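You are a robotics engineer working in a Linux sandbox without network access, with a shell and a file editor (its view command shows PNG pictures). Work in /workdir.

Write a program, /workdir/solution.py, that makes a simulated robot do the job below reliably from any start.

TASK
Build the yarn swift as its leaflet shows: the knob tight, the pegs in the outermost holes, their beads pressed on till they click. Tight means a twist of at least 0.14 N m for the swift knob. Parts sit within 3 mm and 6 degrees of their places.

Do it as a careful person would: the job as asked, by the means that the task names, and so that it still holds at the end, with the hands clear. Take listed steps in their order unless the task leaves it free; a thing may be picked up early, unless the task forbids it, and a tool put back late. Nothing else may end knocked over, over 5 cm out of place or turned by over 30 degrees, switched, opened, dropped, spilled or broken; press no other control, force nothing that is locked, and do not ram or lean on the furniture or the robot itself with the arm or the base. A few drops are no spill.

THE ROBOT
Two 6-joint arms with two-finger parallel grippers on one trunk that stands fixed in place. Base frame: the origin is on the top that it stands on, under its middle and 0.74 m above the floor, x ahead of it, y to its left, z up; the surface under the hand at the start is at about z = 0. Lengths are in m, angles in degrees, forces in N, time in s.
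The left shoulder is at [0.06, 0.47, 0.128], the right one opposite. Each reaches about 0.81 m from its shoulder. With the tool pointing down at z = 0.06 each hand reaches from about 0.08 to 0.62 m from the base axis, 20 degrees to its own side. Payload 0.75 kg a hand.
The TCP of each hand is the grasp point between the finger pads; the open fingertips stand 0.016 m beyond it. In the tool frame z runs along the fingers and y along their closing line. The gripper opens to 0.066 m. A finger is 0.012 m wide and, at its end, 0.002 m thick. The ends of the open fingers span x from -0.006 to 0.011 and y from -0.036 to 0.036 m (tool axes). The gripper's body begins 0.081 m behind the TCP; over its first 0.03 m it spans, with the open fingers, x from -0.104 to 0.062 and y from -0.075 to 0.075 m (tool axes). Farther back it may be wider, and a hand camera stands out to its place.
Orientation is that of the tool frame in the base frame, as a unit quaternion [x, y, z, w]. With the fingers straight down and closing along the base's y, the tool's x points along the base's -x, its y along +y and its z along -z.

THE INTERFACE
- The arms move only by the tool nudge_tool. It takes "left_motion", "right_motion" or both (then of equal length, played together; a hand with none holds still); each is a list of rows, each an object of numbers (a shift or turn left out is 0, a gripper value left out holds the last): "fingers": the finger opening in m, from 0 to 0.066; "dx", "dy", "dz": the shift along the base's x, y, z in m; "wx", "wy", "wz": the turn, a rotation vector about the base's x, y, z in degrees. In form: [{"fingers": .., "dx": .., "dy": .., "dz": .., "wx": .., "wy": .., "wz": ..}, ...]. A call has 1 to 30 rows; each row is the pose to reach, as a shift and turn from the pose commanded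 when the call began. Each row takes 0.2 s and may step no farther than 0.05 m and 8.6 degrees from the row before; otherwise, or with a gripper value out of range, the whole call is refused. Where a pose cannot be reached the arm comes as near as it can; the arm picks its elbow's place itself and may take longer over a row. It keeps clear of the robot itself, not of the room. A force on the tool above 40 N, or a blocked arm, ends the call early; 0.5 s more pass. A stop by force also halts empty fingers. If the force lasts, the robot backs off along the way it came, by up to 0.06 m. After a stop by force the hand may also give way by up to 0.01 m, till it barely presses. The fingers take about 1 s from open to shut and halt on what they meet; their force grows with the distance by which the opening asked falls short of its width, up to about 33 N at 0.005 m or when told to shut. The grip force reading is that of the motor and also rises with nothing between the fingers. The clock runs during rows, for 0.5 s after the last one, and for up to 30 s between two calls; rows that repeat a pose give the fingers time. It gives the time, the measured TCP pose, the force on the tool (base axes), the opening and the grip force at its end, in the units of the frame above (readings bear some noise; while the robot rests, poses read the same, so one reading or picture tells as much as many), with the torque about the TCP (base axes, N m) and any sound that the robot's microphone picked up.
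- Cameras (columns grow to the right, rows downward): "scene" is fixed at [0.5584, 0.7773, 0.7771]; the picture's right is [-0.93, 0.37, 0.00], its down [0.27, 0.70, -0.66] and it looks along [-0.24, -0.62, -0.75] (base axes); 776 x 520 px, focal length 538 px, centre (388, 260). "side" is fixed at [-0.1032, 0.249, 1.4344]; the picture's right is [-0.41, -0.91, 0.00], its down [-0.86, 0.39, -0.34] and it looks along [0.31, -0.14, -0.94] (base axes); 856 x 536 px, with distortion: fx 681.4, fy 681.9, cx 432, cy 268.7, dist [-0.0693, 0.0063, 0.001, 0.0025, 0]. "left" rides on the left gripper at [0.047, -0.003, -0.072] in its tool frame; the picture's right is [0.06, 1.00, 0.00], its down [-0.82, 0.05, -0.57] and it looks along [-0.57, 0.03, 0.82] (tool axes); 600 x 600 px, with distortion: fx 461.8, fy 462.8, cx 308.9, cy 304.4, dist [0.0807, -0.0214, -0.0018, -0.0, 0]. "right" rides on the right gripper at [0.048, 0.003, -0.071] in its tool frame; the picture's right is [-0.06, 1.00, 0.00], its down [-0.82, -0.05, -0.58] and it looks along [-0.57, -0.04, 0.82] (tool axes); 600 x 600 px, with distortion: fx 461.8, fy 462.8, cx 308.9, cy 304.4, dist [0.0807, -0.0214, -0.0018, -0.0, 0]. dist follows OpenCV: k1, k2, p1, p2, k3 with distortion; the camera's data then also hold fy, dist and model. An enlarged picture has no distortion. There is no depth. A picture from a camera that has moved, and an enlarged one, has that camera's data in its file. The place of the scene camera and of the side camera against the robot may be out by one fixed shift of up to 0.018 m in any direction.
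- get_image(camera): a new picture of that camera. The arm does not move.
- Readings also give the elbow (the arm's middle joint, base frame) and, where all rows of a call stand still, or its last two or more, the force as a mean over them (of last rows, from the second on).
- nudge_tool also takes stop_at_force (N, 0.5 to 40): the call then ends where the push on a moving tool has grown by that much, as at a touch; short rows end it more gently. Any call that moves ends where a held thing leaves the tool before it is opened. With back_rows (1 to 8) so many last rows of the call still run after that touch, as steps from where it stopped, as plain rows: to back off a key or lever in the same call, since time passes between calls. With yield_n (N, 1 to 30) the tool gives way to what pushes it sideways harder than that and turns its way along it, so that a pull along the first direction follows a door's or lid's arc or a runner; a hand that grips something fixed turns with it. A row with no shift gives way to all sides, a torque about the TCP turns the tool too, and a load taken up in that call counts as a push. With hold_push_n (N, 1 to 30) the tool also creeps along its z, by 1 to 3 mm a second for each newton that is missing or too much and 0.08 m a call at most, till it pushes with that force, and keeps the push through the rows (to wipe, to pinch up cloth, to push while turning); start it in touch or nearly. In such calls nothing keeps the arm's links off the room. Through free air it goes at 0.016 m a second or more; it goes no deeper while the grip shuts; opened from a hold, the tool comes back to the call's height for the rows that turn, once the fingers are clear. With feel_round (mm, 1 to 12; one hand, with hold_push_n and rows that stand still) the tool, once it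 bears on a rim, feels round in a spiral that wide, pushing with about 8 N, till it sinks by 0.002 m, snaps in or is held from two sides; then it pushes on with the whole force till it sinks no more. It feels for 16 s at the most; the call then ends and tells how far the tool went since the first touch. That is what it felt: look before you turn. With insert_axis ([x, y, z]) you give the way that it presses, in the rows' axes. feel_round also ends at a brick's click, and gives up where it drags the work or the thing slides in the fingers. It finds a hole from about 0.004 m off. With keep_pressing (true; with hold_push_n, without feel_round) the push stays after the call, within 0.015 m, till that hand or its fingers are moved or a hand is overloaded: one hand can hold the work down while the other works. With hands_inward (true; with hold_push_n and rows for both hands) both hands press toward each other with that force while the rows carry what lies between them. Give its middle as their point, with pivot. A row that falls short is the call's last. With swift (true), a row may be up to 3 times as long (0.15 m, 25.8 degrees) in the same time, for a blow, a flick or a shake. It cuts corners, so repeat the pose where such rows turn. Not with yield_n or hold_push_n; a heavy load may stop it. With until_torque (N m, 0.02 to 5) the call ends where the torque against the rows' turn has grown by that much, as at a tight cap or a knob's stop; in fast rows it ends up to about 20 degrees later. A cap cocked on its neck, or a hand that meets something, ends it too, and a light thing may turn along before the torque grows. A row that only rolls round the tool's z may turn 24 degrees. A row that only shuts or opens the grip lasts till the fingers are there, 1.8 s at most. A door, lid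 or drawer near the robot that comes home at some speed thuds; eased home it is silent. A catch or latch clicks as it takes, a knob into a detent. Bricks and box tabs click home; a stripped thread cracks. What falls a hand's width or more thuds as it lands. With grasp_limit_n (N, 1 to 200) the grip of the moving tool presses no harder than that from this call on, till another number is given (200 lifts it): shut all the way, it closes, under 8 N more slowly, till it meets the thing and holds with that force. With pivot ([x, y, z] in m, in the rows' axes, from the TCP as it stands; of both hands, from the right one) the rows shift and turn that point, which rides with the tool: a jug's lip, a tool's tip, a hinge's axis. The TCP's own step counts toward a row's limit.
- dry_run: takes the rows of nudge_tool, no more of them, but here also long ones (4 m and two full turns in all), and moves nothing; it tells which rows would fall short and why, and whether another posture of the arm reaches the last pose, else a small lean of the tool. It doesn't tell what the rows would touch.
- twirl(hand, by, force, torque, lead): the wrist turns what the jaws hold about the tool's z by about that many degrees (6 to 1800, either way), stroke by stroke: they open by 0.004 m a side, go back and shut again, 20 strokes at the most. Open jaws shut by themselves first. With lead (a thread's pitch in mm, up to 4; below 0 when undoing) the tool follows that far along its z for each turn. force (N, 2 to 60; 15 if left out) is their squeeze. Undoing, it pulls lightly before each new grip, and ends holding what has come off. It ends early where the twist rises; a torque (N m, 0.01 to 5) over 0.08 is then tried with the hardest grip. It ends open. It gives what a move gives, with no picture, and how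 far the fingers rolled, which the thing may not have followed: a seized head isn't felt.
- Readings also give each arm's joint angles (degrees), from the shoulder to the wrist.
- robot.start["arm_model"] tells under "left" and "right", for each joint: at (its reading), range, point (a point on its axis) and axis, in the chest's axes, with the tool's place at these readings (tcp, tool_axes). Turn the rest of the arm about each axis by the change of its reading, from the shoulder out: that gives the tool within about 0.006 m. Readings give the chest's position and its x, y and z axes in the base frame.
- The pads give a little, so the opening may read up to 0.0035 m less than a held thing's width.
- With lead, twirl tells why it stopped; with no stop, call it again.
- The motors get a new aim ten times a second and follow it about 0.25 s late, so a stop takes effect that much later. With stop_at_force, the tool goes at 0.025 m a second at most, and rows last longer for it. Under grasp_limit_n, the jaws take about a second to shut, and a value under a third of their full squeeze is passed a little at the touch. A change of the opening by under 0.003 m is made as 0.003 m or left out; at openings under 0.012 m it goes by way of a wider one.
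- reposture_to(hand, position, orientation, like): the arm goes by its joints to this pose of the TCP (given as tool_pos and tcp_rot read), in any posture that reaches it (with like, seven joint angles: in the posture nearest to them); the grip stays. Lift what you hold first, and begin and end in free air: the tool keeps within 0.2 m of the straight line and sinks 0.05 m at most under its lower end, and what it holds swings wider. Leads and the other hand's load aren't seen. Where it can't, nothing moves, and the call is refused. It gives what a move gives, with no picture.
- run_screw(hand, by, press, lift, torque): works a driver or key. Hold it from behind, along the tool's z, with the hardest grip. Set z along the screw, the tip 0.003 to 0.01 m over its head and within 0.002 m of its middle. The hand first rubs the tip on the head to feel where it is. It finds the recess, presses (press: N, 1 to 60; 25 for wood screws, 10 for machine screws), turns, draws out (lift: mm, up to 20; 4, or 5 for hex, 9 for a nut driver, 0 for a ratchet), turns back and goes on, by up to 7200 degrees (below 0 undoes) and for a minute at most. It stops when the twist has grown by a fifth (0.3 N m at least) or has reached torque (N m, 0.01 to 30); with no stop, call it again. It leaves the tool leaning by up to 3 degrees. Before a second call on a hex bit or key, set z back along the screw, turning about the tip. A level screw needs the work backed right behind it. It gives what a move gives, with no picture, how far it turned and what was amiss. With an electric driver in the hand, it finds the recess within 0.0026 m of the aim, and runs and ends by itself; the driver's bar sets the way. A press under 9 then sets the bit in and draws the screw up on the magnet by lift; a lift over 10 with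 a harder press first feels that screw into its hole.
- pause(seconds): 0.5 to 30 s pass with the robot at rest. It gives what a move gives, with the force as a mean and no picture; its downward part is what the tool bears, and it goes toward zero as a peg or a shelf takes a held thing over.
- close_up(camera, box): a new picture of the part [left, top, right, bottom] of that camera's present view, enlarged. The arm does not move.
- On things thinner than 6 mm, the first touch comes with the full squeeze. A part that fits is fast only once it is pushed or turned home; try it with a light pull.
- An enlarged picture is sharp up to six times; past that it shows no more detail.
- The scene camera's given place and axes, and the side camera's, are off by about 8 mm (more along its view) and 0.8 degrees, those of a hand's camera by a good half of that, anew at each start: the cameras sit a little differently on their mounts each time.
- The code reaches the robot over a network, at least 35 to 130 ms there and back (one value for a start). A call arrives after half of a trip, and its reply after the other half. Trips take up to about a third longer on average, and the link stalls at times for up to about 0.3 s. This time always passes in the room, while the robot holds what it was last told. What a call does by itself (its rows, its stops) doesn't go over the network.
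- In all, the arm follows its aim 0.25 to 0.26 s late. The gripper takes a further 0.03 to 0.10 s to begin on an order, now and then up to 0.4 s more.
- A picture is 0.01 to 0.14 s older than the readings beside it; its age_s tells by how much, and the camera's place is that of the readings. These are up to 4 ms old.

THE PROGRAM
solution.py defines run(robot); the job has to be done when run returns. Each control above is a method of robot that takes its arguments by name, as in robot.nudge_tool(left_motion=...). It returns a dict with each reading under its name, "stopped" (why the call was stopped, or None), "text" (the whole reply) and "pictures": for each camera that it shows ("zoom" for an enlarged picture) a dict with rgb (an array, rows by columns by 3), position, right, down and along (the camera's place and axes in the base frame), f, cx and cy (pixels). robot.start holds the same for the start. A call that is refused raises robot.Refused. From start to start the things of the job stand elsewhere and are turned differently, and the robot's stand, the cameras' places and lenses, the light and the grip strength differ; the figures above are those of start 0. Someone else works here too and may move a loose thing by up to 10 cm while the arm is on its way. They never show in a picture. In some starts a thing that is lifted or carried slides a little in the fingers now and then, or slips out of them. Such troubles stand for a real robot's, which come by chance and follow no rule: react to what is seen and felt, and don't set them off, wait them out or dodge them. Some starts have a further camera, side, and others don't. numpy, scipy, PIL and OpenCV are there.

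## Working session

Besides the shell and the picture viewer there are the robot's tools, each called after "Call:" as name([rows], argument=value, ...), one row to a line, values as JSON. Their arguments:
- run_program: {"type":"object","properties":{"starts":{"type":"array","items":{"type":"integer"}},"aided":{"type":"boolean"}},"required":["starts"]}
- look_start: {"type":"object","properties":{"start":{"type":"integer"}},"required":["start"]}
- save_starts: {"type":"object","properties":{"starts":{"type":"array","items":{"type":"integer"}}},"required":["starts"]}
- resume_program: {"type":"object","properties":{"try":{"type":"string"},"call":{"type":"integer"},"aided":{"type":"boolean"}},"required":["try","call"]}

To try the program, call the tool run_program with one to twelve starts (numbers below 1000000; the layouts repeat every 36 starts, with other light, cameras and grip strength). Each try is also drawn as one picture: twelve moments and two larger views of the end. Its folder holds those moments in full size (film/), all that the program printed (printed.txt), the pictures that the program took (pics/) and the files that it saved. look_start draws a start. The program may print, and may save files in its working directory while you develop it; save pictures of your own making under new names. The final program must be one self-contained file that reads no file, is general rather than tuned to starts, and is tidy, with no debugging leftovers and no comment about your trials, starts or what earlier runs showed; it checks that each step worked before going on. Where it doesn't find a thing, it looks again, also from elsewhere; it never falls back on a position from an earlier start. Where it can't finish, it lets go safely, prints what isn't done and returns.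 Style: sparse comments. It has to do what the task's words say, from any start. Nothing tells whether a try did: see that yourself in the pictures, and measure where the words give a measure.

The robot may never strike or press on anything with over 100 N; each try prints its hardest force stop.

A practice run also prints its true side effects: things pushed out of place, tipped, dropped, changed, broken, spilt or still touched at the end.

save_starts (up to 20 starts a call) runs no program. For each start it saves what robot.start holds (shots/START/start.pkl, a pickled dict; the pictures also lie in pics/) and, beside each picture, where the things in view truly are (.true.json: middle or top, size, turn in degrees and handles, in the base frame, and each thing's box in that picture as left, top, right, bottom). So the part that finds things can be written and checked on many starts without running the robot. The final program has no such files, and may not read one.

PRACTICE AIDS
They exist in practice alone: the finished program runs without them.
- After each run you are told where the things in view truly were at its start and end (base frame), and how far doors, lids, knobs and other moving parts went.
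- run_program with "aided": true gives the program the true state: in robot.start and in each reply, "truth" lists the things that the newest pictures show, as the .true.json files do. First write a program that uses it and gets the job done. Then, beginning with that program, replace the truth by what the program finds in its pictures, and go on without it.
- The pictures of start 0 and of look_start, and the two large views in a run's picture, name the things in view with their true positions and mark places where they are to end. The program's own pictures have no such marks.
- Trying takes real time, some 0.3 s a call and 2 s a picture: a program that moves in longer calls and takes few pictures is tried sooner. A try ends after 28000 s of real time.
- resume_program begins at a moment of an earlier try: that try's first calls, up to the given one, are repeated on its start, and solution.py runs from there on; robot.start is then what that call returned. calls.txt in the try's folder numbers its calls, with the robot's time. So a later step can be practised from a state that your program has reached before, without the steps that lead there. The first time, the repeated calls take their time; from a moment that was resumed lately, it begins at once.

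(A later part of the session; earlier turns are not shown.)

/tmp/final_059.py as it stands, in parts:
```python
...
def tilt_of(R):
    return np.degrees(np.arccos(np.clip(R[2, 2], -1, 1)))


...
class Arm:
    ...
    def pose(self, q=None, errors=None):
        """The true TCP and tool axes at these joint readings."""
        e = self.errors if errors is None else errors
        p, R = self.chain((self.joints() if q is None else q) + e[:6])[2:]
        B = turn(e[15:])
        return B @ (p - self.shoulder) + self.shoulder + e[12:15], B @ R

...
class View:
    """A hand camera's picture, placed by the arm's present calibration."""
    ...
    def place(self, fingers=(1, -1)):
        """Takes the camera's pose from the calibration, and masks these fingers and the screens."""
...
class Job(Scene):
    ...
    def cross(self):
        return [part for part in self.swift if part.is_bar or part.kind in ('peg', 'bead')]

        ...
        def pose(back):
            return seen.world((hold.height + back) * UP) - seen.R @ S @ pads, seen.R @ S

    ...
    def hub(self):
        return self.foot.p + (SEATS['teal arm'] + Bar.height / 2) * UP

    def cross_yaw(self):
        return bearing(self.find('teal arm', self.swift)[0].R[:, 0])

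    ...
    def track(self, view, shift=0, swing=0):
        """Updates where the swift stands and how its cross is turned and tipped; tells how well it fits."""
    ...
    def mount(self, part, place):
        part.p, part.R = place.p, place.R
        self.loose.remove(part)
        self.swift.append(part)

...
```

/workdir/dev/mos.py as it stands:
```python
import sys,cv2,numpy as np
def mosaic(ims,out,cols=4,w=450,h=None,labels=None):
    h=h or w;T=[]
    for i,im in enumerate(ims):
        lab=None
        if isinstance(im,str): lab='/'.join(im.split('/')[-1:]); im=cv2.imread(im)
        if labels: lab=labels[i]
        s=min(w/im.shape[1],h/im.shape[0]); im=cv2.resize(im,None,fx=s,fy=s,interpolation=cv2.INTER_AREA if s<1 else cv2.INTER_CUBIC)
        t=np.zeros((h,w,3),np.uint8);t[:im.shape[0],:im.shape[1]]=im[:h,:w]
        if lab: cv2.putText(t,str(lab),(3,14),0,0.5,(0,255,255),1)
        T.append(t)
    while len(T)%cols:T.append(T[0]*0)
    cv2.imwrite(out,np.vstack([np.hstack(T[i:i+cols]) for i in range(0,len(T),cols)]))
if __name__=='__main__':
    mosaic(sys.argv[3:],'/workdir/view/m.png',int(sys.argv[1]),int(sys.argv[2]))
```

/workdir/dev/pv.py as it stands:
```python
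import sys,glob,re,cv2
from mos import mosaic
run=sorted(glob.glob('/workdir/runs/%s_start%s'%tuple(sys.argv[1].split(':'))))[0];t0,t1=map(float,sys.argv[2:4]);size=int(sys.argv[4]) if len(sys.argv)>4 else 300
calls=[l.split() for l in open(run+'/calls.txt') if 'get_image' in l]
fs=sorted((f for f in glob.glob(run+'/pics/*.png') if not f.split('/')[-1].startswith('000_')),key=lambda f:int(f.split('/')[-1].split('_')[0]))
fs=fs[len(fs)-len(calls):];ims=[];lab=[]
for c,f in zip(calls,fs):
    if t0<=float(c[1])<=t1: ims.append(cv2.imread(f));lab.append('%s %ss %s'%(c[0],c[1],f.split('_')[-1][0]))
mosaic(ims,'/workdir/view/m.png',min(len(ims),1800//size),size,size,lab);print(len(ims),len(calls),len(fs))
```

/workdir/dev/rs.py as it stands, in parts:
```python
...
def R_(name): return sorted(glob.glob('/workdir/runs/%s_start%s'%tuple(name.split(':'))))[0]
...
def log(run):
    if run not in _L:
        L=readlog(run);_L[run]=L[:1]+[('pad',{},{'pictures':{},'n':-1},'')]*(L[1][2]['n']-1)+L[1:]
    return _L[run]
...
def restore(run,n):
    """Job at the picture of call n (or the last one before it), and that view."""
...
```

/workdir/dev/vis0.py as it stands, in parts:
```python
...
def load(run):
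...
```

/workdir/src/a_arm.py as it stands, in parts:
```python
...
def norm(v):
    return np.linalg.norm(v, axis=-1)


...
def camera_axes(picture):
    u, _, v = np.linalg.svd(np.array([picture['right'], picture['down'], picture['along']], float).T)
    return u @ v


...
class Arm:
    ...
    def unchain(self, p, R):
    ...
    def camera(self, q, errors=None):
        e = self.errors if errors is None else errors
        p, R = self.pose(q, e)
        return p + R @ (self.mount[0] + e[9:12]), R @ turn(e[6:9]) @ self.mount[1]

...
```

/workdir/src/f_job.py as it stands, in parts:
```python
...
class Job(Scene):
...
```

Call:
run_program(starts=[126,124], aided=true)

```text
start 126: the program ran to its end; ended at 1023 s after 703 calls; force stops 0; side effects: none; picture: runs/060_start126/film.png
truly, at the start (base frame, m): swift foot middle [0.41, 0.042, 0.059], turned 85.0 degrees; turned column middle [0.048, -0.193, 0.025], turned -156.0 degrees; bearing ring middle [0.294, 0.041, 0.005], turned 167.0 degrees; brass collar middle [0.16, 0.002, 0.005], turned -52.0 degrees; teal swift arm middle [0.247, 0.208, 0.008], turned 13.0 degrees; orange swift arm middle [0.426, 0.426, 0.008], turned -30.0 degrees; swift peg middle [0.415, -0.071, 0.054], turned -86.0 degrees; swift peg middle [0.418, -0.121, 0.054], turned -86.0 degrees; swift peg middle [0.421, -0.171, 0.054], turned -86.0 degrees; swift peg middle [0.425, -0.22, 0.054], turned -86.0 degrees; swift knob middle [0.392, -0.3, 0.01], turned -176.0 degrees; peg bead middle [0.25, -0.12, 0.012], turned 173.0 degrees; peg bead middle [0.071, -0.283, 0.012], turned -102.0 degrees; peg bead middle [0.297, -0.283, 0.012], turned 120.0 degrees; peg bead middle [0.235, 0.1, 0.012],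 turned -158.0 degrees; peg holder middle [0.42, -0.146, 0.01], turned -86.0 degrees
truly, at the end (base frame, m): swift foot middle [0.233, -0.017, 0.059], turned 134.0 degrees; turned column middle [0.233, -0.017, 0.047], turned 178.0 degrees; bearing ring middle [0.232, -0.017, 0.077], turned 63.0 degrees; brass collar middle [0.233, -0.017, 0.102], turned -75.0 degrees; teal swift arm middle [0.233, -0.017, 0.089], turned -90.0 degrees; orange swift arm middle [0.233, -0.017, 0.089], turned -179.0 degrees; swift peg middle [0.234, -0.167, 0.131], turned -135.0 degrees; swift peg middle [0.383, -0.015, 0.131], turned -44.0 degrees; swift peg middle [0.232, 0.133, 0.131], turned 46.0 degrees; swift peg middle [0.083, -0.019, 0.131], turned -159.0 degrees; swift knob middle [0.233, -0.017, 0.117], turned 2.0 degrees; peg bead middle [0.083, -0.019, 0.179], turned 126.0 degrees; peg bead middle [0.383, -0.015, 0.179], turned -46.0 degrees; peg bead middle [0.234, -0.167, 0.179], turned 144.0 degrees; peg bead middle [0.232, 0.133, 0.179], turned -164.0 degrees; yellow round brick middle [0.216, 0.603, 0.012], turned -86.0 degrees
The swift is built.
MOVED {'peg holder': (4, 412)}
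cpu 77 s, 703 calls, 15 mounted []

start 124: the program ran to its end; ended at 1298 s after 896 calls; force stops 0; side effects: none; picture: runs/060_start124/film.png
truly, at the start (base frame, m): swift foot middle [0.194, 0.03, 0.059], turned 50.0 degrees; turned column middle [0.341, 0.023, 0.025], turned -12.0 degrees; bearing ring middle [0.263, -0.33, 0.005], turned -62.0 degrees; brass collar middle [0.235, -0.214, 0.005], turned -156.0 degrees; teal swift arm middle [0.296, 0.179, 0.008], turned 0.0 degrees; orange swift arm middle [0.261, 0.295, 0.008], turned 8.0 degrees; swift peg middle [0.412, -0.17, 0.054], turned -91.0 degrees; swift peg middle [0.412, -0.22, 0.054], turned -91.0 degrees; swift peg middle [0.411, -0.27, 0.054], turned -91.0 degrees; swift peg middle [0.41, -0.32, 0.054], turned -91.0 degrees; swift knob middle [0.409, -0.009, 0.01], turned 4.0 degrees; peg bead middle [0.466, -0.077, 0.012], turned -69.0 degrees; peg bead middle [0.324, -0.25, 0.012], turned -93.0 degrees; peg bead middle [0.188, -0.388, 0.012], turned -51.0 degrees; peg bead middle [0.253, -0.157, 0.012], turned 56.0 degrees; white two-by-two brick middle [0.416, 0.455, 0.012], turned 87.0 degrees
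truly, at the end (base frame, m): swift foot middle [0.243, 0.01, 0.059], turned 59.0 degrees; turned column middle [0.243, 0.01, 0.047], turned -78.0 degrees; bearing ring middle [0.243, 0.011, 0.077], turned -133.0 degrees; brass collar middle [0.243, 0.01, 0.102], turned -41.0 degrees; teal swift arm middle [0.243, 0.01, 0.089], turned 91.0 degrees; orange swift arm middle [0.243, 0.01, 0.089], turned 1.0 degrees; swift peg middle [0.241, 0.16, 0.131], turned 47.0 degrees; swift peg middle [0.093, 0.008, 0.131], turned 138.0 degrees; swift peg middle [0.245, -0.14, 0.131], turned -135.0 degrees; swift peg middle [0.393, 0.012, 0.131], turned -9.0 degrees; swift knob middle [0.243, 0.01, 0.117], turned 111.0 degrees; peg bead middle [0.393, 0.012, 0.179], turned 4.0 degrees; peg bead middle [0.241, 0.16, 0.179], turned -155.0 degrees; peg bead middle [0.093, 0.008, 0.179], turned -175.0 degrees; peg bead middle [0.245, -0.14, 0.179], turned 59.0 degrees; yellow round brick middle [0.216, 0.503, 0.012], turned -86.0 degrees
The swift is built.
cpu 101 s, 896 calls, 15 mounted ['220 the right arm was stopped: stopped in row 4 ', '535 the bead would not go on tb=', '640 the bead would not go on tb=', '675 the bead would not go on tb=']
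```

```bash
cd /workdir; cat > solution.py <<'EOF'
def run(robot):
    r = robot.get_image(camera='scene')
    print({k: v for k, v in r.items() if k.endswith(('tool_pos', 'angles', 'force', 'gap'))})
    robot.close_up(camera='scene', box=[280, 140, 620, 400])
EOF
sed -n 586,634p runs/059_start126/calls.txt | awk '{printf "%s:%s%s ", $1,$2,substr($4,1,1)}'; grep -n "stopped" runs/060_start124/trace.txt | cut -c1-250
```

```text
586:881.6n 587:881.7g 588:883.6n 589:884.4n 590:885.4n 591:886.4n 592:887.4n 593:888.4n 594:889.4n 595:890.4n 596:891.4n 597:891.5g 598:894.6n 599:894.7g 600:896.7n 601:897.7n 602:898.7n 603:899.7n 604:899.8g 605:900.9n 606:901.9n 607:903.1n 608:903.1g 609:904.4n 610:905.4n 611:906.6n 612:907.8n 613:909.0n 614:910.2n 615:911.6n 616:912.6n 617:913.8n 618:913.9g 619:917.2n 620:918.1n 621:919.1n 622:920.3n 623:924.3n 624:924.4g 625:926.1n 626:927.1n 627:928.3n 628:928.4g 629:930.0n 630:933.8n 631:933.9g 632:937.2n 633:937.3g 634:940.9n 90:220 ['run', 'follow', 'drive', 'travel']  stopped in row 4 (right hand): the held thing left the tool; the commanded pose is now the measured 
91:220 310s FAILED the right arm was stopped: stopped in row 4 (right hand): the held thing left the tool; the commanded pose is now the measured one tb=
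121:293 435s stroke knob [245.8,9.4,113.1] l g31.5 F[-2.4,3.3,0.2] T0.17 q6 161.4 [246.0,9.8,130.0] stopped=None
125:299 449s stroke knob [245.3,9.8,112.4] l g31.7 F[0.0,1.4,-0.4] T0.13 q6 161.3 [246.2,10.0,131.6] stopped=None
129:305 461s stroke knob [245.6,9.4,111.5] l g32.5 F[-4.4,8.7,0.2] T0.14 q6 161.2 [244.9,10.6,128.7] stopped=None
133:313 479s stroke knob [244.3,9.8,110.5] l g32.8 F[-0.7,3.9,0.3] T0.12 q6 161.4 [245.2,9.9,126.9] stopped=None
137:321 494s stroke knob [243.8,10.0,109.5] l g32.8 F[2.8,-7.3,1.0] T0.13 q6 161.4 [244.4,9.6,126.0] stopped=None
141:331 ['roll', 'screw', 'attempt', 'work']  stopped in row 20 (left hand): the torque grew by the amount asked; the commanded pose is now the me
142:331 512s stroke knob [242.7,10.0,108.5] l g31.5 F[2.9,-4.1,4.3] T-0.40 q6 110.0 [245.5,10.7,125.7] stopped=stopped in row 20 (left hand): the torque grew by the amount
```

Call:
resume_program(try="059_start126", call=618, aided=true)

```text
start 126: the program ran to its end; ended at 914 s after 2 calls; force stops 0; side effects: swift arm low is still touched; picture: runs/061_start126/film.png
truly, at the start (base frame, m): swift foot middle [0.41, 0.042, 0.059], turned 85.0 degrees; turned column middle [0.048, -0.193, 0.025], turned -156.0 degrees; bearing ring middle [0.294, 0.041, 0.005], turned 167.0 degrees; brass collar middle [0.16, 0.002, 0.005], turned -52.0 degrees; teal swift arm middle [0.247, 0.208, 0.008], turned 13.0 degrees; orange swift arm middle [0.426, 0.426, 0.008], turned -30.0 degrees; swift peg middle [0.415, -0.071, 0.054], turned -86.0 degrees; swift peg middle [0.418, -0.121, 0.054], turned -86.0 degrees; swift peg middle [0.421, -0.171, 0.054], turned -86.0 degrees; swift peg middle [0.425, -0.22, 0.054], turned -86.0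 degrees; swift knob middle [0.392, -0.3, 0.01], turned -176.0 degrees; peg bead middle [0.25, -0.12, 0.012], turned 173.0 degrees; peg bead middle [0.071, -0.283, 0.012], turned -102.0 degrees; peg bead middle [0.297, -0.283, 0.012], turned 120.0 degrees; peg bead middle [0.235, 0.1, 0.012], turned -158.0 degrees; peg holder middle [0.42, -0.146, 0.01], turned -86.0 degrees
truly, at the end (base frame, m): swift foot middle [0.239, -0.011, 0.059], turned 120.0 degrees; turned column middle [0.239, -0.011, 0.047], turned 176.0 degrees; bearing ring middle [0.239, -0.011, 0.077], turned 71.0 degrees; brass collar middle [0.239, -0.011, 0.102], turned -75.0 degrees; teal swift arm middle [0.239, -0.011, 0.09], turned -91.0 degrees; orange swift arm middle [0.239, -0.011, 0.09], turned 179.0 degrees; swift peg middle [0.213, -0.134, 0.01], turned 76.0 degrees; swift peg middle [0.389, -0.013, 0.131], turned -47.0 degrees; swift peg middle [0.241, 0.141, 0.125], turned 45.0 degrees; swift peg middle [0.089, -0.007, 0.131], turned -165.0 degrees; swift knob middle [0.239, -0.011, 0.117], turned -11.0 degrees; peg bead middle [0.089, -0.005, 0.179], turned 103.0 degrees; peg bead middle [0.071, -0.283, 0.012], turned -102.0 degrees; peg bead middle [0.166, -0.142, 0.013], turned 90.0 degrees; peg bead middle [0.241, 0.142, 0.174], turned -161.0 degrees; peg holder middle [0.415, -0.149, 0.01], turned -86.0 degrees
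{}
```

```bash
cd /workdir; cp /tmp/final_059.py solution.py; cd dev; cat > t33.py <<'EOF'
from rs import *
import json
L=log(R_('060:126'));last=[l[2]['n'] for l in L[1:] if l[2]['pictures']][-1]
J,_=restore(R_('060:126'),last)
for a in J.arms: print(a.name,a.mount[0],a.errors[:6].round(1),a.errors[9:12])
run='/workdir/runs/059_start126'
calls=[l.split() for l in open(run+'/calls.txt') if 'get_image' in l]
fs=sorted((f for f in glob.glob(run+'/pics/*.png') if not f.split('/')[-1].startswith('000_')),key=lambda f:int(f.split('/')[-1].split('_')[0]));fs=fs[len(fs)-len(calls):]
d=np.array([.239,-.011,0])-J.foot.p
for p in J.swift:p.p=p.p+d
for c,f in zip(calls,fs):
    if int(c[0]) not in (546,585,587,597,633,635,645):continue
    pic=json.load(open(f[:-3]+'json'));pic['rgb']=cv2.imread(f)[:,:,::-1].copy();arm=[a for a in J.arms if a.name==f.split('_')[-1][:-4]][0]
    v=View(arm,pic);v.gap=.044 if int(c[0]) in(587,635) else .066 if int(c[0]) in (585,633) else .027;v.place()
    met=J.track(v,.006,90);p,R=arm.pose(v.q)
    print(c[0],arm.name,'met%.2f'%met,'tcp',(p-J.hub())*1000,'cam',(v.p-J.hub())*1000,'tilt %.1f'%(180-tilt_of(R)),'yaw %.1f'%J.cross_yaw(),'tip %.1f'%tilt_of(J.cross()[0].R),v.q.round(0))
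EOF
python3 t33.py; python3 pv.py 059:126 956 1075 257
```

```text
right [ 0.0482  0.0022 -0.0715] [-0.2  0.2 -0.1  1.6 -0.   1.3] [ 0.0026 -0.0012 -0.0028]
left [ 0.0471 -0.0027 -0.0722] [-0.3 -0.1  0.2  2.1  0.9 -5.6] [-0.0035  0.0037  0.0009]
546 left met0.75 tcp [ 1.9815 61.6676 14.3406] cam [  3.0132 105.3824  85.5312] tilt 0.2 yaw -91.0 tip 1.9 [-66.  21.  85.  -2.  73.  29.]
585 right met0.81 tcp [-25.2363 -63.8598 164.5416] cam [ -48.3158 -122.2876  228.9372] tilt 9.9 yaw -90.9 tip 1.2 [69.  6. 78. -2. 86. -2.]
587 right met0.88 tcp [ -2.6233 -60.5549  51.7213] cam [  -4.4835 -111.4772  125.8613] tilt 0.2 yaw -90.9 tip 0.7 [ 67.  16.  85.  -2.  79. -24.]
597 right met0.87 tcp [ -1.1942 -59.7824  13.8577] cam [  -2.4057 -110.7872   87.9545] tilt 0.2 yaw -90.6 tip 1.9 [ 67.  19.  89.  -2.  72. -25.]
633 left met0.93 tcp [-24.0051  66.4618 160.2663] cam [-42.0382 118.389  223.1831] tilt 9.7 yaw -90.5 tip 0.5 [-69.   9.  74.  -2.  86.   6.]
635 left met0.86 tcp [-60.3317   0.6739  50.496 ] cam [-104.0382    2.2562  121.6816] tilt 0.1 yaw -90.8 tip 0.5 [-76.  28.  67.  -2.  84. -70.]
645 left met0.67 tcp [ 1.0308 60.3935 12.1347] cam [  2.5781 103.9464  83.4151] tilt 0.2 yaw 179.7 tip 1.8 [-66.  22.  84.  -2.  73.  29.]
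17 195 195
```

View /workdir/view/m.png

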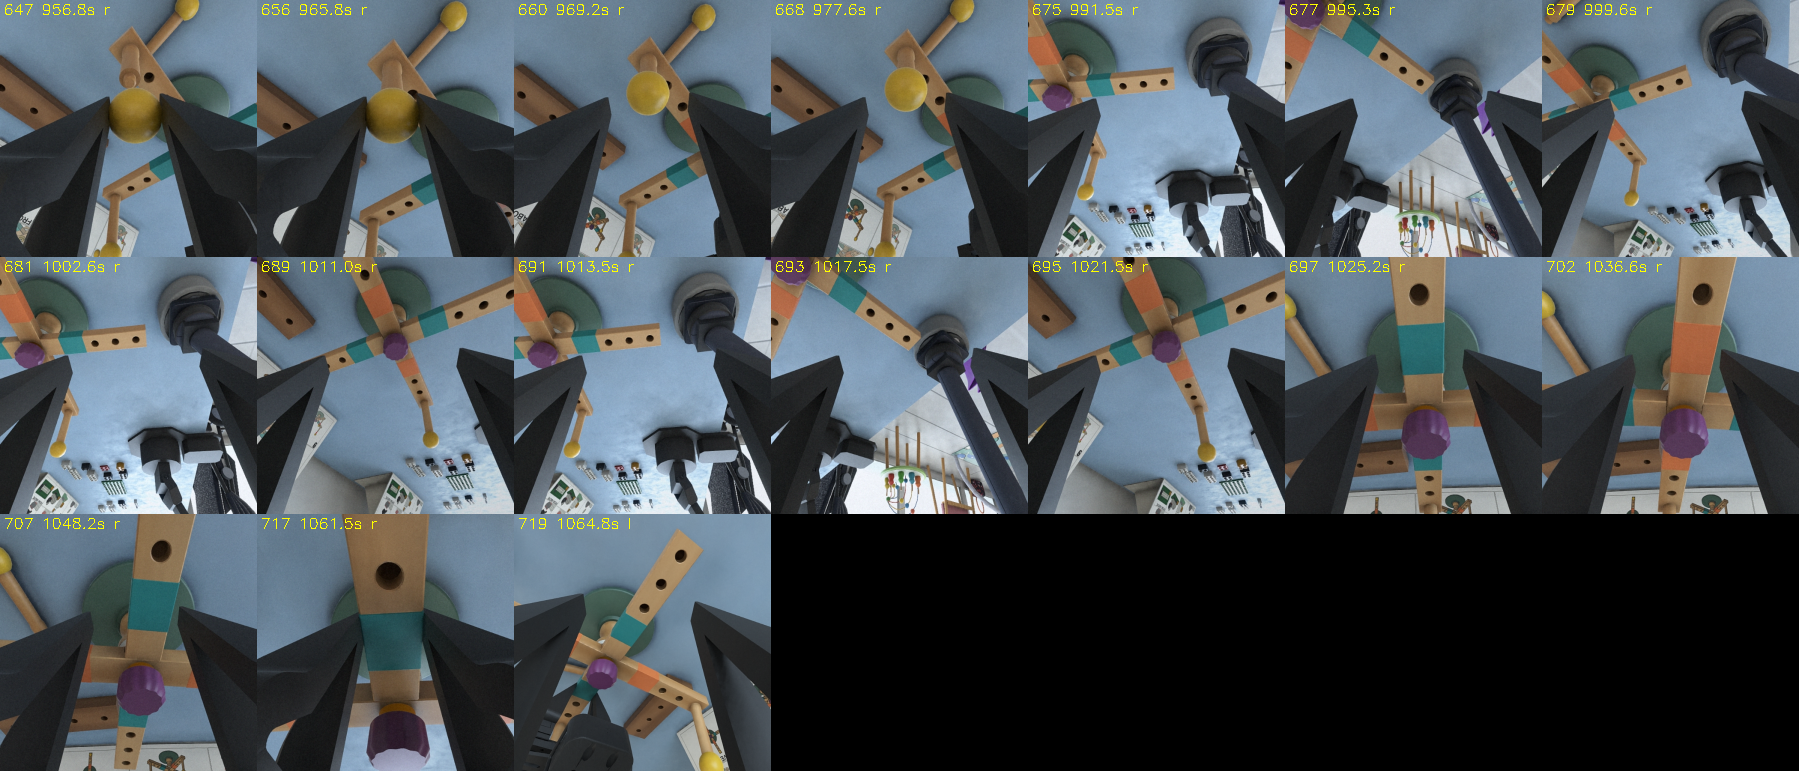

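```bash
cd /workdir/dev; cat > t34.py <<'EOF'
from off import *
rows=[]
for run in sorted(glob.glob('/workdir/runs/05[1-478]_*')+glob.glob('/workdir/runs/060_*')+glob.glob('/workdir/runs/04[6-9]_*')):
    if not os.path.exists(run+'/log.pkl'): continue
    L=pickle.load(open(run+'/log.pkl','rb'));P=[l for l in L[1:] if l[2].get('state') and l[2].get('truth')]
    class Rb: start=L[0][2]
    try: J=Job(Rb)
    except Exception: continue
    for i,(name,kw,d,_) in enumerate(P):
        st=d['state']
        if st['helper']!=kw['camera'] or 'steady' not in d['stack']: continue
        arm=[a for a in J.arms if a.name==kw['camera']][0];arm.errors=st['arms'][arm.name][0];arm.mount=st['arms'][arm.name][6]
        pic=list(d['pictures'].values())[0];R=camera_axes(pic)@arm.mount[1].T;q=arm.unchain(pic['position']-R@arm.mount[0],R)
        cam=arm.camera(q)[0];tcp=arm.pose(q)[0];foot=st['parts'][0][1]
        beads=[st['parts'][k][1] for k in st['beads'].values()]
        near=[b for b in beads if norm((b-cam)[:2])<.07]
        if not near: continue
        # lean of that bead's peg in the next pictures that show it
        out=None
        for _,_,e,_ in P[i:i+14]:
            T=e['truth'];f=[t for t in T if t['name']=='swift foot']
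            b=[t for t in T if t['name']=='peg bead' and norm(np.array(t['centre'][:2])-near[0][:2])<.03 and t['centre'][2]>.15]
            if b and f:
                out=(e['n']-d['n'],round(norm(np.array(b[0]['centre'][:2])-f[0]['centre'][:2])*1000,1),round(b[0]['centre'][2]*1000),b[0]['tilt']);break
        rows.append((round(norm((cam-foot)[:2])*1000,1),round(norm((tcp-foot)[:2])*1000,1),round(cam[2]*1000),run[-12:],d['n'],arm.name[0],out))
rows.sort(reverse=True);print(len(rows))
for r in rows[:14]:print(*r)
print('...');o=[r for r in rows if r[-1]];o.sort(key=lambda r:-r[-1][1])
for r in o[:10]:print(*r)
print(np.percentile([r[0] for r in rows],[5,25,50,75,95]))
EOF
python3 t34.py
```

```text
130
116.3 62.9 182 /052_start69 1065 l (0, np.float64(136.6), 185, 12)
116.3 61.9 181 /054_start95 640 l (0, np.float64(147.0), 185, 2)
116.2 62.4 180 /052_start69 687 l (0, np.float64(149.0), 182, 1)
116.1 62.8 182 057_start110 663 l (0, np.float64(146.0), 185, 2)
115.8 59.4 178 /049_start71 661 l (0, np.float64(146.0), 185, 2)
115.7 60.0 177 /049_start71 606 l (0, np.float64(147.0), 184, 2)
115.4 61.0 181 /054_start95 589 l (0, np.float64(147.0), 185, 2)
115.4 60.6 180 /052_start69 723 l (0, np.float64(147.1), 183, 1)
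115.3 62.0 176 /049_start83 565 r (0, np.float64(149.0), 181, 1)
115.3 61.4 181 051_start119 703 l (0, np.float64(147.0), 183, 2)
114.9 61.1 179 /052_start69 1029 l (0, np.float64(149.0), 181, 1)
114.6 61.1 178 /049_start83 706 r (0, np.float64(147.0), 184, 2)
114.2 60.9 176 057_start105 707 l (0, np.float64(148.0), 184, 2)
114.1 61.8 174 057_start110 563 r (0, np.float64(150.0), 181, 0)
...
114.1 61.8 174 057_start110 563 r (0, np.float64(150.0), 181, 0)
116.2 62.4 180 /052_start69 687 l (0, np.float64(149.0), 182, 1)
115.3 62.0 176 /049_start83 565 r (0, np.float64(149.0), 181, 1)
114.9 61.1 179 /052_start69 1029 l (0, np.float64(149.0), 181, 1)
112.0 60.5 179 /049_start78 720 l (0, np.float64(149.0), 182, 1)
111.4 61.7 170 /054_start99 524 l (0, np.float64(149.0), 182, 1)
111.2 59.6 180 /049_start78 612 l (0, np.float64(149.0), 180, 0)
110.9 60.5 172 /054_start99 633 l (0, np.float64(149.0), 182, 1)
110.1 59.7 169 057_start114 598 l (0, np.float64(149.0), 181, 1)
109.9 62.6 174 /049_start79 610 l (0, np.float64(149.0), 181, 1)
[102.425 106.6   109.5   112.4   115.4  ]
```

```bash
cd /workdir; awk '$1>=505 && $1<=800' runs/060_start124/trace.txt | grep -v " track \| peck \| lifted " | cut -c1-175 | head -120
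```

```text
510 756s confirm bead [139.9,-200.0,-0.0] err[-2.1,1.0,0.0] tilt0/0.0 score=0.99 both=[1.0]
514 760s over bead [139.9,-200.0,-0.0] r g48.5 F[0.3,0.3,-4.6] cost0.2 pitch0 miss=[-0.2,-0.4,-0.1]
516 762s load bead [140.6,-199.9,-0.2] err[-2.4,1.1,-0.2] tilt0/0.0 r g24.1 F[-1.4,0.2,0.2] off[1.6,0.2,19.1] met=0.92 moved=[-0.3,-0.7,0.1]
519 767s load bead [254.9,-433.0,282.4] err[-5.4,-1.0,0.4] tilt1/1.4 r g24.1 F[-0.5,0.2,-5.1] off[1.3,-0.4,19.2] met=0.90 moved=[0.2,0.7,-0.4]
535 785s load bead [246.1,-137.7,200.2] err[-2.5,-0.9,0.2] tilt3/2.1 r g24.1 F[-4.1,-9.5,-5.3] off[1.5,0.3,18.9] met=0.87 moved=[-0.5,-0.7,-3.0]
535 785s FAILED the bead would not go on tb=
546 797s load bead [255.0,-433.7,292.9] err[-6.3,-0.7,0.9] tilt41/1.1 r g22.1 F[-5.3,1.0,-5.8] off[1.0,-0.4,15.9] met=0.63 moved=[1.3,0.7,-9.4]
548 798s load bead [254.4,-434.2,295.0] err[-7.0,-0.2,2.0] tilt41/1.9 r g22.1 F[3.4,2.6,1.4] off[2.3,0.3,6.5] met=0.61 moved=[0.2,-0.1,0.1]
552 810s load bead [272.0,13.5,295.9] err[-2.1,-2.9,1.7] tilt77/71.3 r g22.1 F[-2.6,-2.6,1.1] off[2.6,0.2,6.5] met=0.69 moved=[0.0,-1.3,0.8]
553 810s bore bead [272.0,13.5,295.9] score=0.00 way=[0.2,-0.2,1.0]
553 810s load bead [272.0,13.5,295.9] err[-2.1,-2.9,1.7] tilt77/71.3 r g22.1 F[-2.6,-2.6,1.1] off[2.6,-1.1,7.3] unsure=True lean=1.38
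557 822s load bead [101.6,-178.9,40.3] err[-3.4,1.1,1.3] tilt41/0.2 r g22.1 F[1.3,1.6,3.9] off[2.6,-1.1,7.3] met=0.61 moved=[-0.0,-0.0,-0.6]
559 824s put bead [100.3,-180.2,8.9] r g22.1 F[0.3,-3.6,2.1] tilt=0 cost=0.18 miss=[0.3,0.0,-1.5] pitch=1.38
562 826s confirm bead [92.1,-180.1,-0.0] err[-0.9,0.9,0.0] tilt0/0.0 score=0.15 both=[0.1]
564 829s found bead [89.7,-180.4,0.0] err[-3.3,0.6,0.0] tilt0/0.0 scores=[97.1]
566 834s confirm bead [465.2,-78.7,0.0] err[-0.8,-1.7,0.0] tilt0/0.0 score=0.64 both=[0.6]
569 837s over bead [465.2,-78.7,0.0] r g48.1 F[4.4,4.9,-3.0] cost0.7 pitch0 miss=[0.4,0.5,-0.7]
571 839s load bead [465.8,-79.5,3.5] err[-1.2,-1.5,1.5] tilt0/0.0 r g25.0 F[-3.6,-1.9,-1.5] off[2.7,-0.3,20.5] met=0.82 moved=[0.8,-0.6,-3.5]
574 845s load bead [254.2,-436.3,283.1] err[-6.0,-1.1,0.1] tilt1/1.3 r g25.0 F[5.3,2.4,4.0] off[3.5,-0.8,17.0] met=0.87 moved=[0.2,1.2,-0.0]
590 862s load bead [249.7,-137.7,197.0] err[-1.8,-0.7,0.0] tilt2/2.4 r g24.1 F[-4.8,-8.7,-4.6] off[3.6,0.3,17.0] met=0.82 moved=[-0.6,-0.7,-0.1]
592 865s aim bead [249.7,-137.7,197.0] r g24.1 F[-2.7,-2.8,-1.8] miss=[0.0,-0.3,5.4] X=[243.8,-142.5,169.9]
595 868s in bead [249.7,-137.7,197.0] r g24.1 F[-3.4,-6.5,1.9] miss=[-0.5,-0.8,-6.7] x=[-5.8,-8.2]
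596 868s load bead [243.3,-143.5,163.6] err[-2.3,-0.5,0.6] tilt1/1.9 r g24.1 F[-3.4,-6.5,1.9] off[3.0,-0.3,16.9] met=0.82 moved=[0.1,-0.1,-0.4]
596 868s down bead [243.3,-143.5,163.6] miss=[-1.2,0.5,1.7]
600 871s seated bead [243.5,-143.5,163.9] err[-1.6,-0.9,0.9] tilt2/1.8 met=0.98 d=[0.2,-1.5,1.1]
605 877s press bead [243.7,-143.2,162.8] r g8.4 F[-4.7,-7.5,4.3] miss=[1.5,0.9,-0.4] heard= Fh=[-1.4, 3.8, 6.9]
606 ['run', 'push', 'press', 'click'] snap 
606 878s press bead [243.7,-143.2,162.8] r g8.4 F[-3.2,-5.3,12.2] miss=[2.5,2.6,-4.5] heard=snap Fh=[-0.8, 3.2, 9.5]
610 881s seated bead [243.9,-142.9,164.1] err[-2.1,-0.2,1.1] tilt2/1.5 met=1.00 d=[-0.1,-1.1,1.2]
617 894s confirm bead [322.6,-250.7,0.0] err[-1.4,-0.7,0.0] tilt0/0.0 score=1.00 both=[1.0]
619 897s over bead [322.6,-250.7,0.0] r g48.3 F[-4.0,-3.7,1.4] cost0.3 pitch0 miss=[-0.4,-0.2,-1.1]
621 898s load bead [322.4,-250.2,0.3] err[-1.6,-1.2,0.3] tilt0/0.0 r g24.1 F[-2.3,-2.2,3.4] off[1.9,0.2,17.9] met=0.85 moved=[0.0,0.5,-0.3]
624 903s load bead [252.9,-436.4,282.7] err[-5.2,-0.4,-0.3] tilt1/0.4 r g24.1 F[-0.8,1.1,-6.1] off[1.9,0.6,17.6] met=0.87 moved=[-0.3,0.1,0.2]
640 925s load bead [247.7,-140.5,199.0] err[-2.0,-0.7,0.0] tilt4/2.0 r g23.7 F[-4.3,-8.8,-4.4] off[1.7,0.7,17.8] met=0.80 moved=[-0.2,-1.0,-2.4]
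640 925s FAILED the bead would not go on tb=
651 937s load bead [255.5,-434.0,283.9] err[-5.5,-1.0,-0.1] tilt2/0.2 r g23.7 F[-4.0,-1.4,-5.3] off[1.5,-0.3,15.4] met=0.89 moved=[0.2,0.9,-0.6]
653 939s load bead [254.0,-433.6,286.7] err[-5.2,-0.7,0.7] tilt3/0.9 r g23.7 F[0.7,1.3,-3.4] off[1.6,0.6,14.7] met=0.87 moved=[0.2,-0.1,0.2]
657 950s load bead [271.5,12.8,292.7] err[-2.4,-2.5,1.8] tilt70/70.0 r g23.7 F[-3.9,-6.8,-0.6] off[1.9,0.5,14.9] met=0.81 moved=[0.4,-1.1,0.3]
658 950s bore bead [273.5,12.8,292.5] score=0.68 way=[-0.1,1.0,-0.3]
658 950s load bead [270.6,12.8,293.0] err[-2.4,-2.5,1.8] tilt70/71.6 r g23.7 F[-3.9,-6.8,-0.6] off[2.0,0.3,15.1] unsure=False lean=5.07
675 975s load bead [246.9,-137.1,199.6] err[-1.9,-0.3,0.6] tilt3/1.3 r g23.5 F[-3.0,-9.5,-4.2] off[2.0,0.3,15.1] met=0.80 moved=[-0.6,0.4,-1.3]
675 975s FAILED the bead would not go on tb=
686 987s load bead [255.4,-432.2,284.9] err[-5.8,-1.2,0.9] tilt6/4.9 r g23.3 F[-0.1,1.1,3.6] off[1.3,0.7,13.8] met=0.77 moved=[0.3,0.7,0.3]
688 990s peg peg [242.8,-139.6,84.9] err[-1.9,-0.6,-1.6] tilt0/1.4 met=0.78 lean=1.53 off=[-0.1,-0.2,-0.4]
690 993s peg peg [391.7,10.7,86.5] err[-1.4,-1.1,0.0] tilt0/0.3 met=0.89 lean=1.20 off=[0.6,-0.7,-0.1]
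692 996s peg peg [239.9,159.9,84.7] err[1.0,-1.2,-1.8] tilt0/0.2 met=0.92 lean=0.82 off=[0.7,-0.0,-0.1]
694 999s peg peg [90.7,9.0,83.9] err[-1.3,0.6,-1.6] tilt0/0.7 met=0.85 lean=0.97 off=[-0.5,0.0,0.2]
696 1001s load bead [254.0,-432.7,286.7] err[-5.2,-0.7,0.6] tilt6/5.2 r g23.3 F[0.0,-0.4,-5.4] off[1.6,1.4,14.1] met=0.79 moved=[0.1,0.1,-0.0]
700 1012s load bead [270.9,12.0,292.0] err[-2.1,-2.3,1.8] tilt70/71.4 r g23.3 F[-3.8,-6.7,-0.1] off[1.7,1.6,14.1] met=0.77 moved=[0.5,-1.2,0.4]
701 1012s bore bead [270.9,12.0,292.0] score=0.69 way=[-0.1,0.9,-0.3]
701 1012s load bead [270.2,12.0,292.3] err[-2.1,-2.3,1.8] tilt70/72.7 r g23.3 F[-3.8,-6.7,-0.1] off[2.0,1.0,14.4] unsure=False lean=8.71
719 1040s load bead [241.0,-139.4,196.9] err[-2.5,-1.0,0.9] tilt4/3.4 r g23.3 F[-3.2,-8.9,-4.4] off[2.0,1.0,14.4] met=0.77 moved=[-0.0,-0.8,-0.5]
722 1044s aim bead [241.0,-139.4,196.9] r g23.3 F[1.1,2.0,0.7] miss=[0.2,0.4,2.1] X=[241.6,-143.3,168.9]
724 1046s in bead [241.0,-139.4,196.9] r g23.3 F[-3.3,-6.0,0.4] miss=[-0.2,-0.7,-5.7] x=[6.4,-7.7]
725 1046s load bead [241.2,-144.0,163.0] err[-2.8,-0.0,-0.0] tilt3/0.2 r g23.3 F[-3.3,-6.0,0.4] off[2.0,0.2,13.8] met=0.71 moved=[-0.2,0.1,0.2]
725 1046s down bead [241.2,-144.0,163.0] miss=[0.9,-0.5,2.1]
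729 1049s seated bead [241.8,-143.7,162.2] err[-2.4,-0.2,0.2] tilt2/2.6 met=0.81 d=[0.3,-0.5,1.7]
732 1053s press bead [241.6,-143.1,160.5] r g9.0 F[-4.1,-6.9,5.5] miss=[0.8,2.6,2.0] heard= Fh=[-1.4, 4.0, 7.4]
733 1054s press bead [241.6,-143.1,160.5] r g9.2 F[-3.9,-5.8,9.5] miss=[2.4,4.5,-2.8] heard= Fh=[-2.5, 4.9, 8.9]
734 ['run', 'push', 'press', 'click'] snap 
734 1055s press bead [241.6,-143.1,160.5] r g9.5 F[-4.7,-9.1,19.0] miss=[3.6,6.1,-7.4] heard=snap Fh=[-2.0, 5.8, 10.6]
738 1058s seated bead [242.6,-143.1,163.0] err[-2.6,-0.5,1.0] tilt2/2.2 met=0.91 d=[-1.7,1.2,1.6]
744 1072s confirm bead [225.2,499.7,0.0] err[132.2,491.7,-167.0] tilt0/0.0 score=0.12 both=[0.1]
746 1075s found bead [223.0,501.0,0.0] err[130.0,493.0,-167.0] tilt0/0.0 scores=[39.2]
748 1080s found bead [216.3,512.0,0.0] err[123.3,504.0,-167.0] tilt0/0.0 scores=[31.9]
751 1090s found scores=[]
761 1103s found bead [222.8,502.0,0.0] err[129.8,494.0,-167.0] tilt0/0.0 scores=[28.0]
772 1114s found bead [183.8,-388.2,0.0] err[-4.2,-0.2,0.0] tilt0/0.0 scores=[82.1]
774 1118s confirm bead [185.2,-388.0,0.0] err[-2.8,0.0,0.0] tilt0/0.0 score=1.00 both=[1.0]
776 1121s over bead [185.2,-388.0,0.0] r g47.9 F[-3.1,-3.2,1.5] cost2.2 pitch15 miss=[0.1,-0.6,-0.4]
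778 1122s load bead [186.0,-387.2,-1.0] err[-2.0,0.8,-1.0] tilt0/0.0 r g24.8 F[-0.4,-3.5,0.7] off[-1.3,0.1,17.2] met=0.85 moved=[-1.4,0.2,0.7]
781 1126s load bead [258.6,-435.3,282.1] err[-4.6,-0.9,0.7] tilt16/15.7 r g24.8 F[-0.8,1.7,-5.0] off[-2.7,0.4,17.8] met=0.85 moved=[0.2,-0.1,0.1]
797 1148s load bead [258.7,-144.0,195.7] err[-2.3,-1.5,0.7] tilt2/2.6 r g24.8 F[-6.4,-8.8,-3.6] off[-2.5,0.3,18.0] met=0.81 moved=[0.4,0.3,0.1]
799 1151s aim bead [258.7,-144.0,195.7] r g24.8 F[-1.3,-3.2,-2.2] miss=[0.2,0.3,5.3] X=[243.4,-144.6,170.8]
```

```bash
cd /workdir/dev; python3 pv.py 059:124 800 1900 150
```

```text
193 348 348
```

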